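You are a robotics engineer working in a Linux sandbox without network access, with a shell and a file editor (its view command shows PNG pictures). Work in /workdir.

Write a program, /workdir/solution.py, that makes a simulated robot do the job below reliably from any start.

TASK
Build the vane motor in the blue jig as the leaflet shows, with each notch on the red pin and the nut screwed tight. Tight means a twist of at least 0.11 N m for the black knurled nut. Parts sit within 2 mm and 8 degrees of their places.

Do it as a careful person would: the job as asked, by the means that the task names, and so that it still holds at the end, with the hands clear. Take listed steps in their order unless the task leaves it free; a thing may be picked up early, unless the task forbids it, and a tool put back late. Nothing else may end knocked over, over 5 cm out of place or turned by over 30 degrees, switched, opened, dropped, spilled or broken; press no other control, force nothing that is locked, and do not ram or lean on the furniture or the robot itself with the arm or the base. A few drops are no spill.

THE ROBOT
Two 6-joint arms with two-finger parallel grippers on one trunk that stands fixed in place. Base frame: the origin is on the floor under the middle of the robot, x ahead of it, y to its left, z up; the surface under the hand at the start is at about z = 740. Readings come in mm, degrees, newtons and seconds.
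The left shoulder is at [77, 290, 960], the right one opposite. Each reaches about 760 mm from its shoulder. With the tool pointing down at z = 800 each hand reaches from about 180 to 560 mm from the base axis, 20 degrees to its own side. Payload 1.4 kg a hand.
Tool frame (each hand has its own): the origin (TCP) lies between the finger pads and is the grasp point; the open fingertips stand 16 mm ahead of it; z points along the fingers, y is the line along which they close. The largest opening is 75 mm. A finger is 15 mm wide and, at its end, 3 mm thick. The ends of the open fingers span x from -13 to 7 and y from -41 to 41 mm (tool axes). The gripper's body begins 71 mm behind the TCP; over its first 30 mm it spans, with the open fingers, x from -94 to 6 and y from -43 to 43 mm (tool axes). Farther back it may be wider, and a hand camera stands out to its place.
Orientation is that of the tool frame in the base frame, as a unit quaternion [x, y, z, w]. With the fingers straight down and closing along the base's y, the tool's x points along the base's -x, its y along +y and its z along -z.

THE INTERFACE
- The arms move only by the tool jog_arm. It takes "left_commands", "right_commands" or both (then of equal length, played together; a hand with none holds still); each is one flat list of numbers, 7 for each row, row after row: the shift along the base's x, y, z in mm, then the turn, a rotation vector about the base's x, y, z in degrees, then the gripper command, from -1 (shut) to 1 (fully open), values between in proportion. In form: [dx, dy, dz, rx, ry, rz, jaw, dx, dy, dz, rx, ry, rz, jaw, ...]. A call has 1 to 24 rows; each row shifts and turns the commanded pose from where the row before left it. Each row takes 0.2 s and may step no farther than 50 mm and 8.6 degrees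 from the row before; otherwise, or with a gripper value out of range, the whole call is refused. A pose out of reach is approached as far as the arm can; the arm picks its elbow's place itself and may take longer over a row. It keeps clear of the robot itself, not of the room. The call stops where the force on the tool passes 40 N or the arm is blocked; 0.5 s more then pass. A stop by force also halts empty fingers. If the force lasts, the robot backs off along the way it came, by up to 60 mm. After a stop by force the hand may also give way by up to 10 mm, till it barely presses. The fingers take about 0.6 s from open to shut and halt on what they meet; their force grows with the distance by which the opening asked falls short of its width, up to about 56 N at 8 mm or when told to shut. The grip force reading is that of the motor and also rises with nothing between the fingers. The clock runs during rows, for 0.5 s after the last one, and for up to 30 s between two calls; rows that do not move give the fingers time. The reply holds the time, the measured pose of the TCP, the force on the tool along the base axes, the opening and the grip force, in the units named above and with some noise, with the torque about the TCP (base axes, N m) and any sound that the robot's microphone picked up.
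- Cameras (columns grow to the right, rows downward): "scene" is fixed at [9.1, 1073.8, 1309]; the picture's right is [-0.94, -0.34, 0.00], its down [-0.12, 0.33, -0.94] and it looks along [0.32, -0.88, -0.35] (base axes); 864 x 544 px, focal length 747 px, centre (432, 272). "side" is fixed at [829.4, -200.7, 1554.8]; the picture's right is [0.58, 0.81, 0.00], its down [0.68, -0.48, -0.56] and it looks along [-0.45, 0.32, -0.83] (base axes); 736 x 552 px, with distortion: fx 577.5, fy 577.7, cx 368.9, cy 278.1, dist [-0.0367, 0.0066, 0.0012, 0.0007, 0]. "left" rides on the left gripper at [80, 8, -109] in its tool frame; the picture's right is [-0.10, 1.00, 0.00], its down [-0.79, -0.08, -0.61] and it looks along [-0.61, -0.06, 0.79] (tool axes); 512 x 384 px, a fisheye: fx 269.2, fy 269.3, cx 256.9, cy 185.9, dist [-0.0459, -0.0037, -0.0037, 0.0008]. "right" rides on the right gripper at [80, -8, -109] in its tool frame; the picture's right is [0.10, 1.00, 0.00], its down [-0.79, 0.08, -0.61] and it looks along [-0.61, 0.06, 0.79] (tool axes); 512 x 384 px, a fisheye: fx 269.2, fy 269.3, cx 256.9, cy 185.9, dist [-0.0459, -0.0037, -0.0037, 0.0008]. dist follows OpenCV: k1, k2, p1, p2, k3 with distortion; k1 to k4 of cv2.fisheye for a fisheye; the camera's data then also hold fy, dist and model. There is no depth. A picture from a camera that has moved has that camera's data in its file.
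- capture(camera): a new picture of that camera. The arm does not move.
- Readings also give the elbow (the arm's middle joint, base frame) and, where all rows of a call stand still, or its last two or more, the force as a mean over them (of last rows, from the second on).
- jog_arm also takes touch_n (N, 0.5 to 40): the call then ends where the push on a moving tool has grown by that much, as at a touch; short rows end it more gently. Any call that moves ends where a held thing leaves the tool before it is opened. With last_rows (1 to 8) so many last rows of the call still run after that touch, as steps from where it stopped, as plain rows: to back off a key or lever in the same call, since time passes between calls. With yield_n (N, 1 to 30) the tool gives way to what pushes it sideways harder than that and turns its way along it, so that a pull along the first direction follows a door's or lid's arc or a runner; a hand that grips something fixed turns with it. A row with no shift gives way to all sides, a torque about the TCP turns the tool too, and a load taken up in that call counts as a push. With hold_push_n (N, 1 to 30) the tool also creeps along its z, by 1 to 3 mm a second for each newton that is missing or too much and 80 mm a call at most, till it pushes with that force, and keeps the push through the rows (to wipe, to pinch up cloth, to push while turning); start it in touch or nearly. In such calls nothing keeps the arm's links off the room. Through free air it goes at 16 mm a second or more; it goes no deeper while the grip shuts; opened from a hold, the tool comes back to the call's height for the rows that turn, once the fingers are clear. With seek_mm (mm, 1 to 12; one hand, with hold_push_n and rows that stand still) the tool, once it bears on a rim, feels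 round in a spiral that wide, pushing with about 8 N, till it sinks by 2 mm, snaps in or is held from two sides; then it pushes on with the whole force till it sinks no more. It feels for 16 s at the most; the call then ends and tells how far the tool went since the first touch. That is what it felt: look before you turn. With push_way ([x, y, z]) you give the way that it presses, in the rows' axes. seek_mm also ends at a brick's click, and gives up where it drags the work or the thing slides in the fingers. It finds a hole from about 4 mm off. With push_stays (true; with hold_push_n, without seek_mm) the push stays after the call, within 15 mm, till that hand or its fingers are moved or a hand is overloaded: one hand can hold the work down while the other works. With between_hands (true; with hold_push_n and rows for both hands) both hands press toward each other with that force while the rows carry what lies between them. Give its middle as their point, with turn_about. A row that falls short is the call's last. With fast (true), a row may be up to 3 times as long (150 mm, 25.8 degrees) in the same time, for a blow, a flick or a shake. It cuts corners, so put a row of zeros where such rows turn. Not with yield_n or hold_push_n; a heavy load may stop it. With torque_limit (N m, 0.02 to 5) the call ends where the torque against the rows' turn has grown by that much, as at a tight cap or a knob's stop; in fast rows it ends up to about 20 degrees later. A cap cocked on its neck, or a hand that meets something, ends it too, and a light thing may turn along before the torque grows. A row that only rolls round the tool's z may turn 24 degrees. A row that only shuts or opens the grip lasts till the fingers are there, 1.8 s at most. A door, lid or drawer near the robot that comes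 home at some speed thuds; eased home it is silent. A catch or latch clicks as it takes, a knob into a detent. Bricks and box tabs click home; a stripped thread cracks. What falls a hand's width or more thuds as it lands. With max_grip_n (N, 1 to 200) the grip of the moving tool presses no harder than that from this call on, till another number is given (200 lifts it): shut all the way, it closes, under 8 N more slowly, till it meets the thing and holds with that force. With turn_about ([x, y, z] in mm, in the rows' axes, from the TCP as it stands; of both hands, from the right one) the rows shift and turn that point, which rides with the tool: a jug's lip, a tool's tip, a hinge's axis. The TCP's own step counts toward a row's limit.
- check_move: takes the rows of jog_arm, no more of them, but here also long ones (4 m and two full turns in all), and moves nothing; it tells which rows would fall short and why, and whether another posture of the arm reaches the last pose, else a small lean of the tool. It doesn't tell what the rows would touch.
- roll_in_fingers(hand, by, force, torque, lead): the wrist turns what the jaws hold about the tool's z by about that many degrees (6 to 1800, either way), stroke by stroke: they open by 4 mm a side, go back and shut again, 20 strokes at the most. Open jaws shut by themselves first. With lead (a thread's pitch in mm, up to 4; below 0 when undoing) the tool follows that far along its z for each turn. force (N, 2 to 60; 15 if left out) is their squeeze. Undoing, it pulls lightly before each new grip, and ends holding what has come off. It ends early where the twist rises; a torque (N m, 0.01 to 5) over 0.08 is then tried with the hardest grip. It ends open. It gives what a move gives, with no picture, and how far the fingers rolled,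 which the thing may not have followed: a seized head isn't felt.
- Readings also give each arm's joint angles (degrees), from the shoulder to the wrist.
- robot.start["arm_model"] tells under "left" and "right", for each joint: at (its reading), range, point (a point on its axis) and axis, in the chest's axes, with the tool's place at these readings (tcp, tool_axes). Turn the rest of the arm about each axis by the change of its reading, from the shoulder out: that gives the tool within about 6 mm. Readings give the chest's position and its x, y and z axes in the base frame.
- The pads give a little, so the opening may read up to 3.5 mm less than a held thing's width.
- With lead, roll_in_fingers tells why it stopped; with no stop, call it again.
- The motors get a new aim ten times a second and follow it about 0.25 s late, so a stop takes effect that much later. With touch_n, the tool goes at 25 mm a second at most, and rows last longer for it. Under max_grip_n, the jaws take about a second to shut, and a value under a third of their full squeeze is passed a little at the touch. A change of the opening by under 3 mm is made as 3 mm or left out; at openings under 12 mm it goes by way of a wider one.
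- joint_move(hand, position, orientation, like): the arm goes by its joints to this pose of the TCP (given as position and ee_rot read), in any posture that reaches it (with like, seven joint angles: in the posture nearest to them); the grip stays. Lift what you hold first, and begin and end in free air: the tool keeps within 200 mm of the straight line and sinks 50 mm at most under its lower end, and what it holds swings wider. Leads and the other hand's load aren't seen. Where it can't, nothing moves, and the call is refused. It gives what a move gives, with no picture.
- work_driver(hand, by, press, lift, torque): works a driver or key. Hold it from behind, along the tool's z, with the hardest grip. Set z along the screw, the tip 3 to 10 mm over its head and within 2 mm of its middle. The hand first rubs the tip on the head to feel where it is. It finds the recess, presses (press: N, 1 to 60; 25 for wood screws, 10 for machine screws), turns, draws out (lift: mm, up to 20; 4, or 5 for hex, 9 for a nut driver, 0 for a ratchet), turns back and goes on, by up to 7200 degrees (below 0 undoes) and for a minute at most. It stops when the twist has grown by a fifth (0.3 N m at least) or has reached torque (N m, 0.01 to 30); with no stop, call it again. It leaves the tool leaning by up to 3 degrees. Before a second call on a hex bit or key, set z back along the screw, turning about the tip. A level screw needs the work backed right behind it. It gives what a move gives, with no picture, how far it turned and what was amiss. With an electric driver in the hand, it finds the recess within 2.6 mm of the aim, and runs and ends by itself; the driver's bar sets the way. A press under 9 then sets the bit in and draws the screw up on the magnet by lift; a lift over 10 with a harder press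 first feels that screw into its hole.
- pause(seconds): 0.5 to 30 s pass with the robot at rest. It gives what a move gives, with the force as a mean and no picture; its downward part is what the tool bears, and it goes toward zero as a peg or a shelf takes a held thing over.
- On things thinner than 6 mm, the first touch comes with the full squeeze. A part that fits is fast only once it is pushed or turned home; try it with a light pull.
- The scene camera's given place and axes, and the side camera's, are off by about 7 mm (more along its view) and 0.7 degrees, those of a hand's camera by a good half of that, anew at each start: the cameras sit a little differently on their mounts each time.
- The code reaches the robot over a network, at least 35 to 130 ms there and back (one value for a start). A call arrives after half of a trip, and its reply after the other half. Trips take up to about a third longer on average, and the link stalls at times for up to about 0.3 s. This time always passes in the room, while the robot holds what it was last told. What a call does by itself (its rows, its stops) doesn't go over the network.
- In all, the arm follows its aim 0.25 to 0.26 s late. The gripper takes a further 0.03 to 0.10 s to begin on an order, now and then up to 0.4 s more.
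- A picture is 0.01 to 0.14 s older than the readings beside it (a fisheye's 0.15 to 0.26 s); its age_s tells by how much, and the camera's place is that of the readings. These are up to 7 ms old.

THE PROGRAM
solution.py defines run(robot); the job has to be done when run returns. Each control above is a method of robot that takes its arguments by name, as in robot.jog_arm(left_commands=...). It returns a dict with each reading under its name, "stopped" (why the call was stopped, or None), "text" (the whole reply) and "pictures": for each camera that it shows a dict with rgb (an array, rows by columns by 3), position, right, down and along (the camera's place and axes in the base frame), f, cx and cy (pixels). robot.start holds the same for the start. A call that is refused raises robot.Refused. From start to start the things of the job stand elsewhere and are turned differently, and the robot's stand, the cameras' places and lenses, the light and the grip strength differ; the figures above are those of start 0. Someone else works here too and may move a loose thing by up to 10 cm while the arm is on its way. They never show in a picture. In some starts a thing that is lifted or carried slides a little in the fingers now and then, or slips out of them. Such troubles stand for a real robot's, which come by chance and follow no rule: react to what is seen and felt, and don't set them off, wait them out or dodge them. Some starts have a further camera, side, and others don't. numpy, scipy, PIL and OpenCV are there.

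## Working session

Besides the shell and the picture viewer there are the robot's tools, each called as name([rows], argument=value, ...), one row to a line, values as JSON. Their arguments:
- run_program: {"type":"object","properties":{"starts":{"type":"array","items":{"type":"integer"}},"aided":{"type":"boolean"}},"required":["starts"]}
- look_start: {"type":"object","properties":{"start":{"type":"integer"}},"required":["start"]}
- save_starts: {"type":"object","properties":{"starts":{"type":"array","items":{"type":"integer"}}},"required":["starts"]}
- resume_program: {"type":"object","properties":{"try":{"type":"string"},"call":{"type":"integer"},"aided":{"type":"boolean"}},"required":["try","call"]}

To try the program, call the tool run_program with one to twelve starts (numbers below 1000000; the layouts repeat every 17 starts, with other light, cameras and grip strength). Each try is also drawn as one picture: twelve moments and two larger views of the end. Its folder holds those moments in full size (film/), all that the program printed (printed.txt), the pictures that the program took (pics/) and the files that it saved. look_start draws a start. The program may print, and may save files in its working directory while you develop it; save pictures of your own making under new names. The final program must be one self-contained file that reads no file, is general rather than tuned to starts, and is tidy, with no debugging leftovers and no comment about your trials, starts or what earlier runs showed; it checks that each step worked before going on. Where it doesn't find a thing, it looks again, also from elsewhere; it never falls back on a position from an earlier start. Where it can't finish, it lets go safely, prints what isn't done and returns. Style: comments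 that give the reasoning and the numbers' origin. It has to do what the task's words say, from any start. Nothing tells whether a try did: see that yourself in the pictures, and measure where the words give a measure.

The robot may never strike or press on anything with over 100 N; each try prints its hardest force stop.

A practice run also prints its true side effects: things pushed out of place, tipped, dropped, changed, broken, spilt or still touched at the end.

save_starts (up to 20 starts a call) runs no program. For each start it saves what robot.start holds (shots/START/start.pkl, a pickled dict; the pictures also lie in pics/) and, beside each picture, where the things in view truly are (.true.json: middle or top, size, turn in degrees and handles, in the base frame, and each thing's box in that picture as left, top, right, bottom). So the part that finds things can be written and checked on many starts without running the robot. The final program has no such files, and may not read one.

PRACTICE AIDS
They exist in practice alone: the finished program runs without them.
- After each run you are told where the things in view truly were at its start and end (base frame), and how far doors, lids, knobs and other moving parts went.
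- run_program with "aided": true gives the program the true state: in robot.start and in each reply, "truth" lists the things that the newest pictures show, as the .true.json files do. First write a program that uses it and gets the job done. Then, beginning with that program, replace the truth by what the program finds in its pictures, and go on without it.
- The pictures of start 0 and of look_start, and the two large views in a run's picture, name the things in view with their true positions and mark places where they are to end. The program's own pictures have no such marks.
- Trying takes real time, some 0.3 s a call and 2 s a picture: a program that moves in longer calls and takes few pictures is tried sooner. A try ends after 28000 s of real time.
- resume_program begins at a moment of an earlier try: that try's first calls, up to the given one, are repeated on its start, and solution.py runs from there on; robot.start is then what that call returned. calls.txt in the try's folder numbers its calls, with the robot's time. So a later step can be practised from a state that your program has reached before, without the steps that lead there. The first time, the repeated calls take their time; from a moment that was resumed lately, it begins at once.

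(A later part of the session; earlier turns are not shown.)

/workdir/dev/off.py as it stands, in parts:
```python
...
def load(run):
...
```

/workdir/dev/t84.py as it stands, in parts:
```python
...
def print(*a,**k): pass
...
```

```bash
cd /workdir; python3 dev/t103.py 061; grep -c . /dev/null; grep -E '^!!' runs/061*/trace.txt | cut -c1-150; for s in 326 329; do echo "#### $s"; awk '/^== vane/{p=1} /^== upper/{p=0} p' runs/061_start$s/trace.txt | grep -v -E 'jig |rotor |check|drift' | cut -c1-170; done
```

```text
061_start321 0: 14 14 14 | 90: 15 15 15 | 180: 16 16 16 | 270: 15 15 15
061_start322 0: 14 14 14 | 90: 15 15 15 | 180: 16 16 16 | 270: 15 15 15
061_start323 0: 16 16 16 | 90: 14 14 14 | 180: 15 15 15 | 270: 15 15 15
061_start324 0: 15 15 15 | 90: 14 15 15 | 180: 14 14 15 | 270: 15 15 15
061_start325 0: 14 14 15 | 90: 14 14 14 | 180: 15 15 15 | 270: 15 15 15
061_start326 0: 14 14 16 | 90: 14 14 15 | 180: 14 14 15 | 270: 14 18 19
061_start327 0: 15 15 15 | 90: 15 15 15 | 180: 15 15 15 | 270: 16 16 16
061_start328 0: 14 15 15 | 90: 15 15 15 | 180: 15 15 15 | 270: 14 15 15
061_start329 0: 14 14 15 | 90: 14 14 15 | 180: 15 15 15 | 270: 17 17 17
061_start330 0: 14 14 15 | 90: 14 15 15 | 180: 15 15 15 | 270: 15 14 15
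061_start331 0: 14 15 15 | 90: 15 15 15 | 180: 15 15 15 | 270: 14 14 15
061_start332 0: 14 14 15 | 90: 15 15 15 | 180: 15 15 15 | 270: 15 15 15
[(14, 20), (15, 23), (16, 4), (17, 1)]
[(14, 15), (15, 27), (16, 4), (17, 1), (18, 1)]
[(14, 4), (15, 37), (16, 5), (17, 1), (19, 1)]
0
runs/061_start321/trace.txt:!! the lower plate is not where it was
runs/061_start321/trace.txt:!! adrift 270 [ -0.9  -2.1 -11.9  -0.9   0.7   0.1] [ 50.  64.  41.  62. 114.  47.]
runs/061_start322/trace.txt:!! the lower plate is not where it was
runs/061_start323/trace.txt:!! the upper plate is not where it was
runs/061_start324/trace.txt:!! STOP call 100 stopped in row 20 (right hand): the held thing left the tool; the comm []
runs/061_start324/trace.txt:!! the right arm fell short: stopped in row 20 (right hand): the held thing left the tool; the commanded pose is now the m
runs/061_start324/trace.txt:!! the vane is not where it was
runs/061_start324/trace.txt:!! the vane is not where it was
runs/061_start324/trace.txt:!! bias 355 [ 0.3 -0.4  1.  -0.9 -0.  -0.1]
runs/061_start325/trace.txt:!! bias 326 [ 0.1  0.3 -1.   0.4 -0.1 -0.1]
runs/061_start325/trace.txt:!! bias 416 [-0.  -0.1 -1.   0.5  0.  -0. ]
runs/061_start326/trace.txt:!! bias 453 [-0.1 -0.1 -1.   0.8 -0.  -0.1]
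runs/061_start326/trace.txt:!! STOP call 489 stopped in row 13 (left hand): the held thing left the tool; the comma []
runs/061_start327/trace.txt:!! STOP call 50 stopped in row 7 (left hand): the held thing left the tool; the comman []
runs/061_start327/trace.txt:!! the left arm fell short: stopped in row 7 (left hand): the held thing left the tool; the commanded pose is now the meas
runs/061_start327/trace.txt:!! the vane has come out of its slot
runs/061_start328/trace.txt:!! the upper plate is not where it was
runs/061_start329/trace.txt:!! adrift 249 [ 8.5 -8.9 -0.8 -2.5 -1.5  0.5] [ 58.  66.  32.  81.  95. -36.]
runs/061_start330/trace.txt:!! STOP call 71 stopped in row 6 (left hand): the held thing left the tool; the comman []
runs/061_start330/trace.txt:!! the left arm fell short: stopped in row 6 (left hand): the held thing left the tool; the commanded pose is now the meas
#### 326
== vane call 138 right (8, 3)  cost 2.7 at [ 354. -170.] to [448.  17. 774.] yaws [93, 91]
   at [1.2 0.3 0.4] [ 0.1  0.1 -0. ]
   gripped 2.6 58.8
  over 23.3 [-0.8  1.1 27.  -0.3  0.2  0.4] [0. 0.]  
  peck [-1.   0.2 21.9 -0.2  0.1 -0.2] [-2.5, -1.5, 2.7]
  lower [-0.3  0.4 21.6 -0.1 -0.  -0.1] [-4.1, -2.5, 1.6]
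  over 23.3 [-0.3  0.7 22.2 -0.4  0.3 -0.1] [ 0.   -0.25]  
  peck [-0.6  0.8 22.2 -0.6  0.3 -0. ] [-5.0, -4.9, 1.3]
  lower [-1.7 -0.4 22.5 -0.5  0.2  0. ] [0.0, -0.2, 3.3]
  over 23.3 [-0.4  0.6 22.2 -0.5  0.3 -0.1] [ 0.  -0.5]  
  peck [-0.3  0.9 21.9 -0.7  0.3  0.1] [-8.7, -6.9, 1.2]
  lower [-0.6  0.9 22.2 -0.4  0.1 -0. ] [-5.4, -3.8, 0.9]
  over 23.3 [-0.4  1.1 22.2 -0.3  0.2  0.2] [ 0.  -0.5]  
  peck [-0.5  1.6 21.9 -0.5  0.4  0. ] [-0.6, -0.8, 3.7]
  lower [-0.9  0.9 22.1 -0.1  0.1  0. ] [0.5, 2.2, 3.2]
  over 23.3 [-1.1  0.9 22.1 -0.3 -0.2  0. ] [ 0.  -0.5]  
  peck [ 0.5  0.8 21.9 -0.7 -0.4  0.2] [0.8, 0.1, 2.3]
  lower [-0.3  0.3 22.1 -0.4 -0.3  0. ] [-6.1, -5.9, 0.0]
  over 23.3 [-0.3 -0.2 22.2 -0.4 -0.5 -0.6] [ 0.25 -0.75]  
  peck [ 1.1  1.3 21.9 -0.3 -0.7  0.3] [-0.9, -1.4, 0.7]
  lower [ 0.8  0.1 19.7 -0.2 -0.3 -0.2] [-4.7, -4.6, -0.1]
  lower [ 1.4  0.4 18.3 -0.1 -0.2  0. ] [-5.2, -3.7, -0.4]
  true [ 0.4  0.4 14.  -0.1  0.1 -0.2] 16
  placed 0 0.0 [0. 0. 0. 0. 0. 0.] [([450.0, 14.0, 785.0], -90.0, 0)]
  placed 13 0.87 [0. 0. 0. 0. 0. 0.] [([450.0, 14.0, 785.0], -90.0, 0)]
== vane call 200 right (16, 6)  cost 2.8 at [ 455. -165.] to [463.   2. 774.] yaws [93, 1]
   at [ 0.4 -0.6  1.7] [0.  0.1 0.1]
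   gripped 2.6 58.6
  over 23.3 [-1.  -0.3 28.1 -0.2 -0.1  0.2] [0. 0.]  
  peck [-0.3 -0.2 18.9 -0.5  0.2 -0.1] [-7.3, -6.1, -0.3]
  over 18.9 [ 0.1  0.2 21.7 -0.3 -0.1 -0. ] [ 0.  -0.5]  
  peck [ 1.   0.  21.  -0.4 -0.2 -0. ] [-5.3, -3.5, 1.3]
  true [-0.2  0.6  9.6 -0.1 -0.1 -0.2] 10
  placed 0 0.0 [0. 0. 0. 0. 0. 0.] [([464.0, 0.0, 785.0], 180.0, 0), ([450.0, 14.0, 785.0], -90.0, 0)]
  placed 14 0.93 [0. 0. 0. 0. 0. 0.] [([464.0, 0.0, 785.0], 180.0, 0), ([450.0, 14.0, 785.0], -90.0, 0)]
== vane call 227 right (30, -5)  cost 4.1 at [ 421. -168.] to [448. -13. 774.] yaws [93, 90]
   at [ 1.5 -0.3  0.7] [-0.   0.1  0.1]
   at [-0.2  0.9  0.5] [-0.6  0.4  0. ]
   gripped 3.0 59.1
  over 23.3 [ 0.1 -1.9 29.2  0.1  0.6  0.7] [0. 0.]  
  peck [-0.2 -0.  18.9  1.4  0.8 -0.1] [-2.2, -1.9, 1.4]
  true [ 1.1  1.6 14.8 -0.4 -0.  -2.7] 17
  true [ 1.2  1.6 14.6 -0.7  0.3 -3.4] 17
  true [ 0.7  1.5 14.9 -1.3  0.3 -3.4] 17
  true [ 1.   1.4 14.8 -2.   0.3 -3.6] 17
  true [ 0.9  1.4 14.9 -2.7  0.2 -3.1] 17
  placed 15 1.0 [0. 0. 0. 0. 0. 0.] [([464.0, 1.0, 785.0], -178.0, 0), ([451.0, -14.0, 785.0], -86.0, 0), ([449.0, 14.0, 785.0], -88.0, 0)]
== vane call 257 right (24, -5)  cost 4.3 at [ 387. -170.] to [433.   0. 774.] yaws [93, 7]
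   at [0.7 2.2 1.4] [-0.1  0.3 -0.1]
   gripped 3.0 59.1
  over 23.3 [ 1.7  2.8 32.3  0.3 -0.6 -0.2] [0. 0.]  
  peck [-0.9 -0.  19.8 -0.8  0.4  0.1] [-0.9, -1.5, 1.3]
  lower [-1.5 -1.5 13.8 -0.3  0.3 -0.1] [4.0, 3.3, -0.9]
  true [-2.4  0.1 12.4 -0.4  0.3  0.6] 15
  true [ 0.5  0.7 12.9 -0.3 -0.3 -0.6] 15
  placed 15 1.0 [0. 0. 0. 0. 0. 0.] [([464.0, 1.0, 785.0], -178.0, 0), ([451.0, -14.0, 785.0], -86.0, 0), ([436.0, -1.0, 785.0], -174.0, 0), ([449.0, 14.0, 785.0], -88.0,
#### 329
== vane call 138 left (8, 6)  cost 2.2 at [382. -61.] to [492.  46. 774.] yaws [-96, -89]
   at [-0.1  0.3  0. ] [0.2 0.1 0.1]
   gripped 2.9 52.2
  over 23.3 [-1.4 -0.7 24.6 -0.4 -0.3  0.4] [0. 0.]  
  peck [-0.6  1.1 19.3  0.3 -0.9  0.1] [-7.6, 4.4, -0.2]
  over 19.3 [ 0.7  0.2 20.2  0.2 -0.8  0.6] [-0.25 -0.5 ]  
  peck [-1.  -0.  21.   0.3 -0.5 -0. ] [-11.0, 6.7, -1.6]
  over 19.3 [-0.4  0.1 21.1  0.1 -0.8  0.1] [ 0.   -0.75]  
  peck [-1.2 -0.  20.7  0.  -1.   0.1] [-6.4, 5.1, -0.6]
  over 19.3 [-0.2  0.1 20.2  0.  -1.  -0.2] [ 0. -1.]  
  peck [ 0.6  0.1 12.   0.4 -1.5  0.4] [5.2, -2.7, 0.8]
  true [-3.4  0.1  9.   0.1  0.2 -0.7] 11
  true [ 0.1  0.1 11.4 -0.1 -1.   0.6] 11
  placed 0 0.0 [0. 0. 0. 0. 0. 0.] [([500.0, 33.0, 785.0], -90.0, 0)]
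  placed 15 1.0 [0. 0. 0. 0. 0. 0.] [([500.0, 33.0, 785.0], -90.0, 0)]
== vane call 195 left (16, 6)  cost 2.8 at [418. -64.] to [506.  60. 774.] yaws [-96, 1]
   at [ 0.5 -0.2  3.5] [-0.  -0.1  0.3]
   at [ 0.4 -0.8  3.3] [0. 0. 0.]
   gripped 2.9 52.4
  over 23.3 [ 0.9  0.6 28.2  0.3 -0.3  0.2] [0. 0.]  
  peck [ 1.3  1.3 21.1  0.1 -0.6 -0.1] [-2.4, 1.1, 0.1]
  lower [ 0.1  0.1 18.4 -0.  -0.3  0.1] [4.3, -2.8, -0.1]
  true [-0.9  0.4  9.4  0.1  0.1 -0.2] 8
  true [ 0.5  0.4  9.3  0.1 -0.1 -0.2] 8
  placed 0 0.0 [0. 0. 0. 0. 0. 0.] [([514.0, 51.0, 785.0], 1.0, 0), ([500.0, 33.0, 785.0], -89.0, 0)]
  placed 15 1.0 [0. 0. 0. 0. 0. 0.] [([514.0, 51.0, 785.0], 1.0, 0), ([500.0, 33.0, 785.0], -89.0, 0)]
== vane call 226 right (30, -5)  cost 4.4 at [451. -68.] to [477.  60. 774.] yaws [84, 2]
   at [-1.1  0.8 -0.3] [-0.4  0.3  0. ]
   gripped 2.9 51.9
  over 23.3 [ 0.4 -1.2 27.9  0.1  0.4  0.2] [0. 0.]  
  peck [-1.5 -0.6 16.1  0.1  1.2 -0.1] [0.3, -0.2, -0.7]
  true [-0.   0.2 15.4 -0.1  0.   0.2] 17
  placed 15 1.0 [0. 0. 0. 0. 0. 0.] [([485.0, 50.0, 785.0], -179.0, 0), ([514.0, 50.0, 785.0], 1.0, 0), ([500.0, 33.0, 785.0], -89.0, 0)]
== vane call 247 left (-8, 3)  cost 4.6 at [348. -51.] to [491.  75. 774.] yaws [-95, 92]
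   at [-0.5 -0.   1.4] [-0.  -0.1  0.1]
   gripped 2.9 51.6
  over 23.3 [-0.5  0.3 29.2 -0.   0.2 -0.4] [0. 0.]  
  peck [ 0.2 -0.9 18.6 -0.9  0.2 -0.1] [-2.3, 0.5, 0.9]
  true [-1.2  0.1 13.7 -0.1  0.2  0.2] 17
  true [-0.2 -0.4 13.7 -0.2 -0.2 -0.3] 17
  placed 11 0.73 [0. 0. 0. 0. 0. 0.] [([485.0, 50.0, 785.0], -179.0, 0), ([514.0, 50.0, 785.0], 1.0, 0), ([500.0, 33.0, 785.0], -89.0, 0), ([500.0, 64.0, 785.0], 91.0, 0)
```

```bash
cd /workdir && cat > dev/t108.py <<'EOF'
"""history of the vanes' true places: t108.py RUN first last"""
import sys,pickle,numpy as np
run,a,b=sys.argv[1],int(sys.argv[2]),int(sys.argv[3])
s,log,notes=pickle.load(open(f'/workdir/runs/{run}/log.pkl','rb')); last=None
for i in range(a,min(b,len(log))):
    n,k,r=log[i]; T=r.get('truth') or []
    ro=[t for t in T if 'rotor' in t['name'] and t['centre'][2]>780]
    if not ro: continue
    ax=np.array(ro[0]['centre'][:2])
    row=(ro[0]['centre'],ro[0]['yaw'],sorted((tuple(int(v) for v in np.array(t['centre'][:2])-ax),int(t['centre'][2]),t['tilt']) for t in T if 'vane' in t['name'] and t['centre'][2]>770 and np.hypot(*(np.array(t['centre'][:2])-ax))<25))
    if row!=last: print(i+1,n,len(next((v for kk,v in k.items() if 'commands' in kk),[]))//7,*row)
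    last=row
EOF
grep '^==' runs/061_start326/trace.txt | cut -c1-60; python3 dev/t108.py 061_start326 236 530 | cut -c1-170; echo; python3 dev/t108.py 061_start329 150 197
```

```text
== bearing call 34 right (8, 1.6666666666666665)  cost 1.1 a
== lower plate call 58 left (0, 1.0)  cost 0.6 at [439. 113.
== rotor call 79 right (0, 1.0)  cost 0.9 at [ 297. -176.] t
== cylinder call 109 right (8, 1.6666666666666665)  cost 1.4
== vane call 138 right (8, 3)  cost 2.7 at [ 354. -170.] to 
== vane call 200 right (16, 6)  cost 2.8 at [ 455. -165.] to
== vane call 227 right (30, -5)  cost 4.1 at [ 421. -168.] t
== vane call 257 right (24, -5)  cost 4.3 at [ 387. -170.] t
== upper plate call 280 left (0, 1.0)  cost 0.1 at [522. 128
== bearing call 299 left (-8, 0.33333333333333337)  cost 1.5
== bearing call 303 left (24, 3.0)  cost 2.3 at [544.  43.] 
== nut call 326 left (0, 1.0)  cost 0.1 at [270. -36.] to [4
== spanner call 347 left (8, 1.6666666666666665) cost 0 swee
237 jog_arm 16 [450.0, 0.0, 786.0] 0.0 [((0, 14), 785, 0), ((1, -18), 827, 0), ((14, 0), 785, 0)]
239 jog_arm 5 [450.0, 0.0, 786.0] 0.0 [((0, 14), 785, 0), ((2, -16), 815, 0), ((14, 0), 785, 0)]
241 jog_arm 7 [450.0, 0.0, 786.0] -2.0 [((-1, -16), 805, 2), ((0, 14), 785, 0), ((14, -1), 785, 0)]
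243 jog_arm 6 [450.0, 0.0, 786.0] -1.0 [((-1, -15), 800, 1), ((0, 14), 785, 0), ((14, -1), 785, 0)]
245 jog_arm 7 [450.0, 0.0, 786.0] 0.0 [((0, -15), 801, 1), ((0, 14), 785, 0), ((14, 0), 785, 0)]
247 jog_arm 7 [450.0, 0.0, 786.0] 2.0 [((0, -15), 801, 1), ((0, 14), 785, 0), ((14, 0), 785, 0)]
249 jog_arm 7 [450.0, 0.0, 786.0] 4.0 [((-1, 14), 785, 0), ((1, -15), 801, 2), ((14, 1), 785, 0)]
254 jog_arm 4 [450.0, 0.0, 786.0] 4.0 [((-1, 14), 785, 0), ((1, -14), 785, 0), ((14, 1), 785, 0)]
265 jog_arm 22 [450.0, 0.0, 786.0] 4.0 [((-14, -3), 825, 1), ((-1, 14), 785, 0), ((1, -14), 785, 0), ((14, 1), 785, 0)]
267 jog_arm 5 [450.0, 0.0, 786.0] 4.0 [((-14, 1), 819, 2), ((-1, 14), 785, 0), ((1, -14), 785, 0), ((14, 1), 785, 0)]
269 jog_arm 7 [450.0, 0.0, 786.0] 4.0 [((-16, -1), 807, 1), ((-1, 14), 785, 0), ((1, -14), 785, 0), ((14, 1), 785, 0)]
270 jog_arm 4 [450.0, 0.0, 786.0] 4.0 [((-18, -2), 800, 1), ((-1, 14), 785, 0), ((1, -14), 785, 0), ((14, 1), 785, 0)]
272 jog_arm 4 [450.0, 0.0, 786.0] 4.0 [((-18, -2), 799, 1), ((-1, 14), 785, 0), ((1, -14), 785, 0), ((14, 1), 785, 0)]
274 jog_arm 7 [450.0, 0.0, 786.0] 4.0 [((-15, -1), 800, 1), ((-1, 14), 785, 0), ((1, -14), 785, 0), ((14, 1), 785, 0)]
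277 jog_arm 4 [450.0, 0.0, 786.0] 4.0 [((-14, -1), 785, 0), ((-1, 14), 785, 0), ((1, -14), 785, 0), ((14, 1), 785, 0)]
342 jog_arm 5 [450.0, 0.0, 786.0] 1.0 [((-15, -1), 786, 0), ((0, -18), 785, 0), ((0, 14), 785, 0), ((14, 0), 786, 1)]
344 jog_arm 4 [450.0, 0.0, 786.0] 0.0 [((-14, 0), 785, 0), ((0, -18), 785, 0), ((0, 14), 785, 0), ((14, 0), 785, 0)]
352 jog_arm 4 [450.0, 0.0, 786.0] 0.0 [((-15, 0), 785, 0), ((-1, -18), 785, 0), ((0, 14), 785, 0), ((14, 0), 785, 0)]
353 jog_arm 24 [450.0, 0.0, 786.0] -4.0 [((-15, 1), 785, 0), ((-1, -18), 785, 0), ((1, 14), 785, 0), ((15, -1), 785, 0)]
374 jog_arm 4 [449.0, 0.0, 786.0] -2.0 [((-14, 1), 785, 0), ((0, -18), 785, 0), ((1, 15), 786, 1), ((16, -1), 785, 0)]
375 jog_arm 24 [450.0, 0.0, 786.0] -4.0 [((-15, 1), 785, 0), ((-1, -18), 785, 0), ((1, 15), 785, 0), ((15, -1), 785, 0)]
376 jog_arm 7 [450.0, 0.0, 786.0] -4.0 [((-15, 1), 785, 0), ((-1, -18), 785, 0), ((1, 15), 785, 0), ((15, -1), 786, 0)]
377 jog_arm 4 [450.0, 0.0, 786.0] -4.0 [((-15, 1), 785, 0), ((-1, -18), 785, 0), ((1, 15), 785, 0), ((15, -1), 785, 0)]
385 jog_arm 7 [450.0, 0.0, 786.0] -4.0 [((-15, 1), 785, 0), ((-1, -18), 786, 0), ((1, 15), 785, 0), ((15, -1), 785, 0)]
386 jog_arm 4 [450.0, 0.0, 786.0] -3.0 [((-15, 1), 785, 0), ((-1, -18), 785, 0), ((1, 15), 785, 0), ((15, -1), 785, 0)]
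393 jog_arm 24 [450.0, 0.0, 786.0] -4.0 [((-15, 1), 785, 0), ((-1, -18), 785, 0), ((1, 15), 785, 0), ((15, -1), 785, 0)]
394 jog_arm 7 [450.0, 0.0, 786.0] -4.0 [((-15, 1), 785, 0), ((-1, -18), 786, 0), ((1, 15), 785, 0), ((15, -1), 785, 0)]
395 jog_arm 4 [450.0, 0.0, 786.0] -4.0 [((-15, 1), 785, 0), ((-1, -18), 785, 0), ((1, 15), 785, 0), ((15, -1), 785, 0)]
401 jog_arm 4 [450.0, 0.0, 786.0] -3.0 [((-15, 1), 785, 0), ((-1, -18), 785, 0), ((1, 15), 785, 0), ((15, -1), 785, 0)]
402 jog_arm 24 [450.0, 0.0, 786.0] -3.0 [((-15, 1), 786, 1), ((-1, -18), 785, 0), ((1, 15), 785, 0), ((14, -1), 786, 0)]
403 jog_arm 7 [450.0, 0.0, 786.0] -3.0 [((-15, 1), 786, 0), ((-1, -18), 786, 0), ((1, 15), 786, 0), ((14, -1), 786, 0)]
404 jog_arm 4 [450.0, 0.0, 786.0] -3.0 [((-15, 1), 785, 0), ((-1, -18), 785, 0), ((1, 15), 785, 0), ((15, -1), 785, 0)]
411 jog_arm 24 [450.0, 0.0, 786.0] -4.0 [((-15, 1), 785, 0), ((-1, -18), 785, 0), ((1, 15), 785, 0), ((15, -1), 785, 0)]
412 jog_arm 7 [450.0, 0.0, 786.0] -4.0 [((-15, 1), 785, 0), ((-1, -18), 786, 0), ((1, 15), 785, 0), ((15, -1), 785, 0)]
413 jog_arm 4 [450.0, 0.0, 786.0] -3.0 [((-15, 1), 785, 0), ((-1, -18), 785, 0), ((1, 15), 785, 0), ((15, -1), 785, 0)]
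418 jog_arm 24 [450.0, 0.0, 786.0] -4.0 [((-15, 1), 785, 0), ((-1, -18), 785, 0), ((1, 15), 785, 0), ((15, -1), 785, 0)]
424 jog_arm 4 [450.0, 0.0, 786.0] -3.0 [((-15, 1), 785, 0), ((-1, -18), 786, 0), ((1, 15), 786, 0), ((15, -1), 785, 0)]
425 jog_arm 24 [450.0, 0.0, 786.0] -4.0 [((-15, 1), 785, 0), ((-1, -18), 785, 0), ((1, 15), 785, 0), ((15, -1), 785, 0)]
431 jog_arm 4 [450.0, 0.0, 786.0] -3.0 [((-15, 1), 785, 0), ((-1, -18), 785, 0), ((1, 15), 786, 0), ((15, -1), 785, 0)]
432 jog_arm 24 [450.0, 0.0, 786.0] -4.0 [((-15, 1), 785, 0), ((-1, -18), 785, 0), ((1, 15), 785, 0), ((15, -1), 785, 0)]
442 jog_arm 10 [450.0, 0.0, 786.0] -4.0 [((-15, 1), 785, 0), ((-1, -18), 785, 0), ((1, 15), 786, 0), ((15, -1), 785, 0)]
443 jog_arm 4 [450.0, 0.0, 786.0] -4.0 [((-15, 1), 785, 0), ((-1, -18), 785, 0), ((1, 15), 785, 0), ((15, -1), 785, 0)]
449 jog_arm 24 [450.0, 0.0, 786.0] -5.0 [((-15, 1), 785, 0), ((-2, -18), 785, 0), ((1, 15), 785, 0), ((15, -1), 785, 0)]
451 jog_arm 4 [450.0, 0.0, 786.0] -4.0 [((-15, 1), 785, 0), ((-2, -18), 785, 0), ((1, 15), 785, 0), ((15, -1), 785, 0)]
459 jog_arm 24 [450.0, 0.0, 786.0] -5.0 [((-15, 1), 785, 0), ((-2, -18), 785, 0), ((1, 15), 785, 0), ((15, -1), 785, 0)]
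461 jog_arm 4 [450.0, 0.0, 786.0] -4.0 [((-15, 1), 785, 0), ((-2, -18), 785, 0), ((1, 15), 785, 0), ((15, -1), 785, 0)]
464 jog_arm 4 [450.0, 0.0, 786.0] -4.0 [((-15, 1), 785, 0), ((-1, -18), 785, 0), ((1, 15), 785, 0), ((15, -1), 785, 0)]
465 jog_arm 24 [450.0, 0.0, 786.0] -5.0 [((-15, 1), 785, 0), ((-2, -18), 785, 0), ((1, 15), 785, 0), ((15, -1), 785, 0)]
466 jog_arm 7 [450.0, 0.0, 786.0] -4.0 [((-15, 1), 785, 0), ((-2, -18), 785, 0), ((1, 15), 785, 0), ((15, -1), 785, 0)]
477 jog_arm 24 [450.0, 0.0, 786.0] -5.0 [((-15, 1), 785, 0), ((-2, -18), 785, 0), ((1, 15), 785, 0), ((15, -1), 785, 0)]
478 jog_arm 10 [450.0, 0.0, 786.0] -4.0 [((-15, 1), 785, 0), ((-2, -18), 785, 0), ((1, 15), 785, 0), ((15, -1), 785, 0)]
489 jog_arm 24 [450.0, 0.0, 786.0] -1.0 [((-15, 0), 785, 0), ((0, -18), 785, 0), ((1, 15), 785, 0), ((16, -1), 785, 0)]
497 jog_arm 24 [450.0, 0.0, 786.0] -5.0 [((-15, 1), 785, 0), ((-1, -18), 785, 0), ((1, 15), 785, 0), ((16, -1), 785, 0)]
498 jog_arm 4 [450.0, 0.0, 786.0] -4.0 [((-15, 1), 785, 0), ((-1, -18), 785, 0), ((1, 15), 785, 0), ((16, -1), 785, 0)]
507 jog_arm 24 [450.0, 0.0, 786.0] -5.0 [((-15, 1), 785, 0), ((-2, -18), 785, 0), ((1, 15), 785, 0), ((16, -2), 785, 0)]
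508 jog_arm 10 [450.0, 0.0, 786.0] -4.0 [((-15, 1), 785, 0), ((-2, -18), 785, 0), ((1, 15), 785, 0), ((16, -2), 785, 0)]
509 jog_arm 4 [450.0, 0.0, 786.0] -4.0 [((-15, 1), 785, 0), ((-2, -18), 785, 0), ((1, 15), 785, 0), ((16, -1), 785, 0)]
513 jog_arm 24 [450.0, 0.0, 786.0] -2.0 [((-15, 1), 785, 0), ((-1, -18), 786, 0), ((1, 15), 785, 0), ((16, -1), 785, 0)]
514 jog_arm 4 [450.0, 0.0, 786.0] -2.0 [((-15, 1), 785, 0), ((-1, -18), 785, 0), ((1, 15), 785, 0), ((16, -1), 785, 0)]
518 jog_arm 4 [451.0, 0.0, 786.0] -1.0 [((-16, 0), 785, 0), ((-1, -18), 786, 1), ((0, 15), 785, 0), ((15, -1), 785, 0)]
519 jog_arm 24 [450.0, 0.0, 786.0] -4.0 [((-15, 1), 785, 0), ((-1, -19), 785, 0), ((1, 15), 785, 0), ((16, -1), 785, 0)]

151 pause 0 [500.0, 50.0, 786.0] -90.0 [((-6, -14), 818, 0)]
153 jog_arm 5 [500.0, 50.0, 786.0] -90.0 [((1, -17), 809, 0)]
157 jog_arm 8 [500.0, 50.0, 786.0] -90.0 [((0, -15), 805, 1)]
161 jog_arm 8 [500.0, 50.0, 786.0] -91.0 [((0, -16), 806, 0)]
165 jog_arm 8 [500.0, 50.0, 786.0] -90.0 [((0, -16), 805, 0)]
169 jog_arm 8 [500.0, 50.0, 786.0] -91.0 [((0, -15), 796, 1)]
173 jog_arm 5 [500.0, 50.0, 786.0] -90.0 [((0, -19), 794, 1)]
179 jog_arm 7 [500.0, 50.0, 786.0] -90.0 [((0, -16), 796, 0)]
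183 jog_arm 4 [500.0, 50.0, 786.0] -90.0 [((0, -16), 797, 0)]
184 jog_arm 4 [500.0, 50.0, 786.0] -90.0 [((0, -17), 785, 0)]
```

```bash
cd /workdir && ls && wc -l src/*.py
```

```text
build.py
crops.py
dev
final_v1.py
lay.py
mont.py
old
pics
runs
shots
solution.py
src
src_bak10
src_bak11
src_bak12
src_bak13
src_bak14
src_bak15
src_bak16
src_bak17
src_bak18
src_bak19
src_bak20
src_bak6
src_bak7
src_bak8
src_bak9
start0
   375 src/a_geometry.py
   220 src/b_vision.py
   342 src/c_arm.py
   181 src/d_bench.py
   170 src/e_plan.py
   340 src/f_survey.py
   609 src/g_job.py
  2237 total
```

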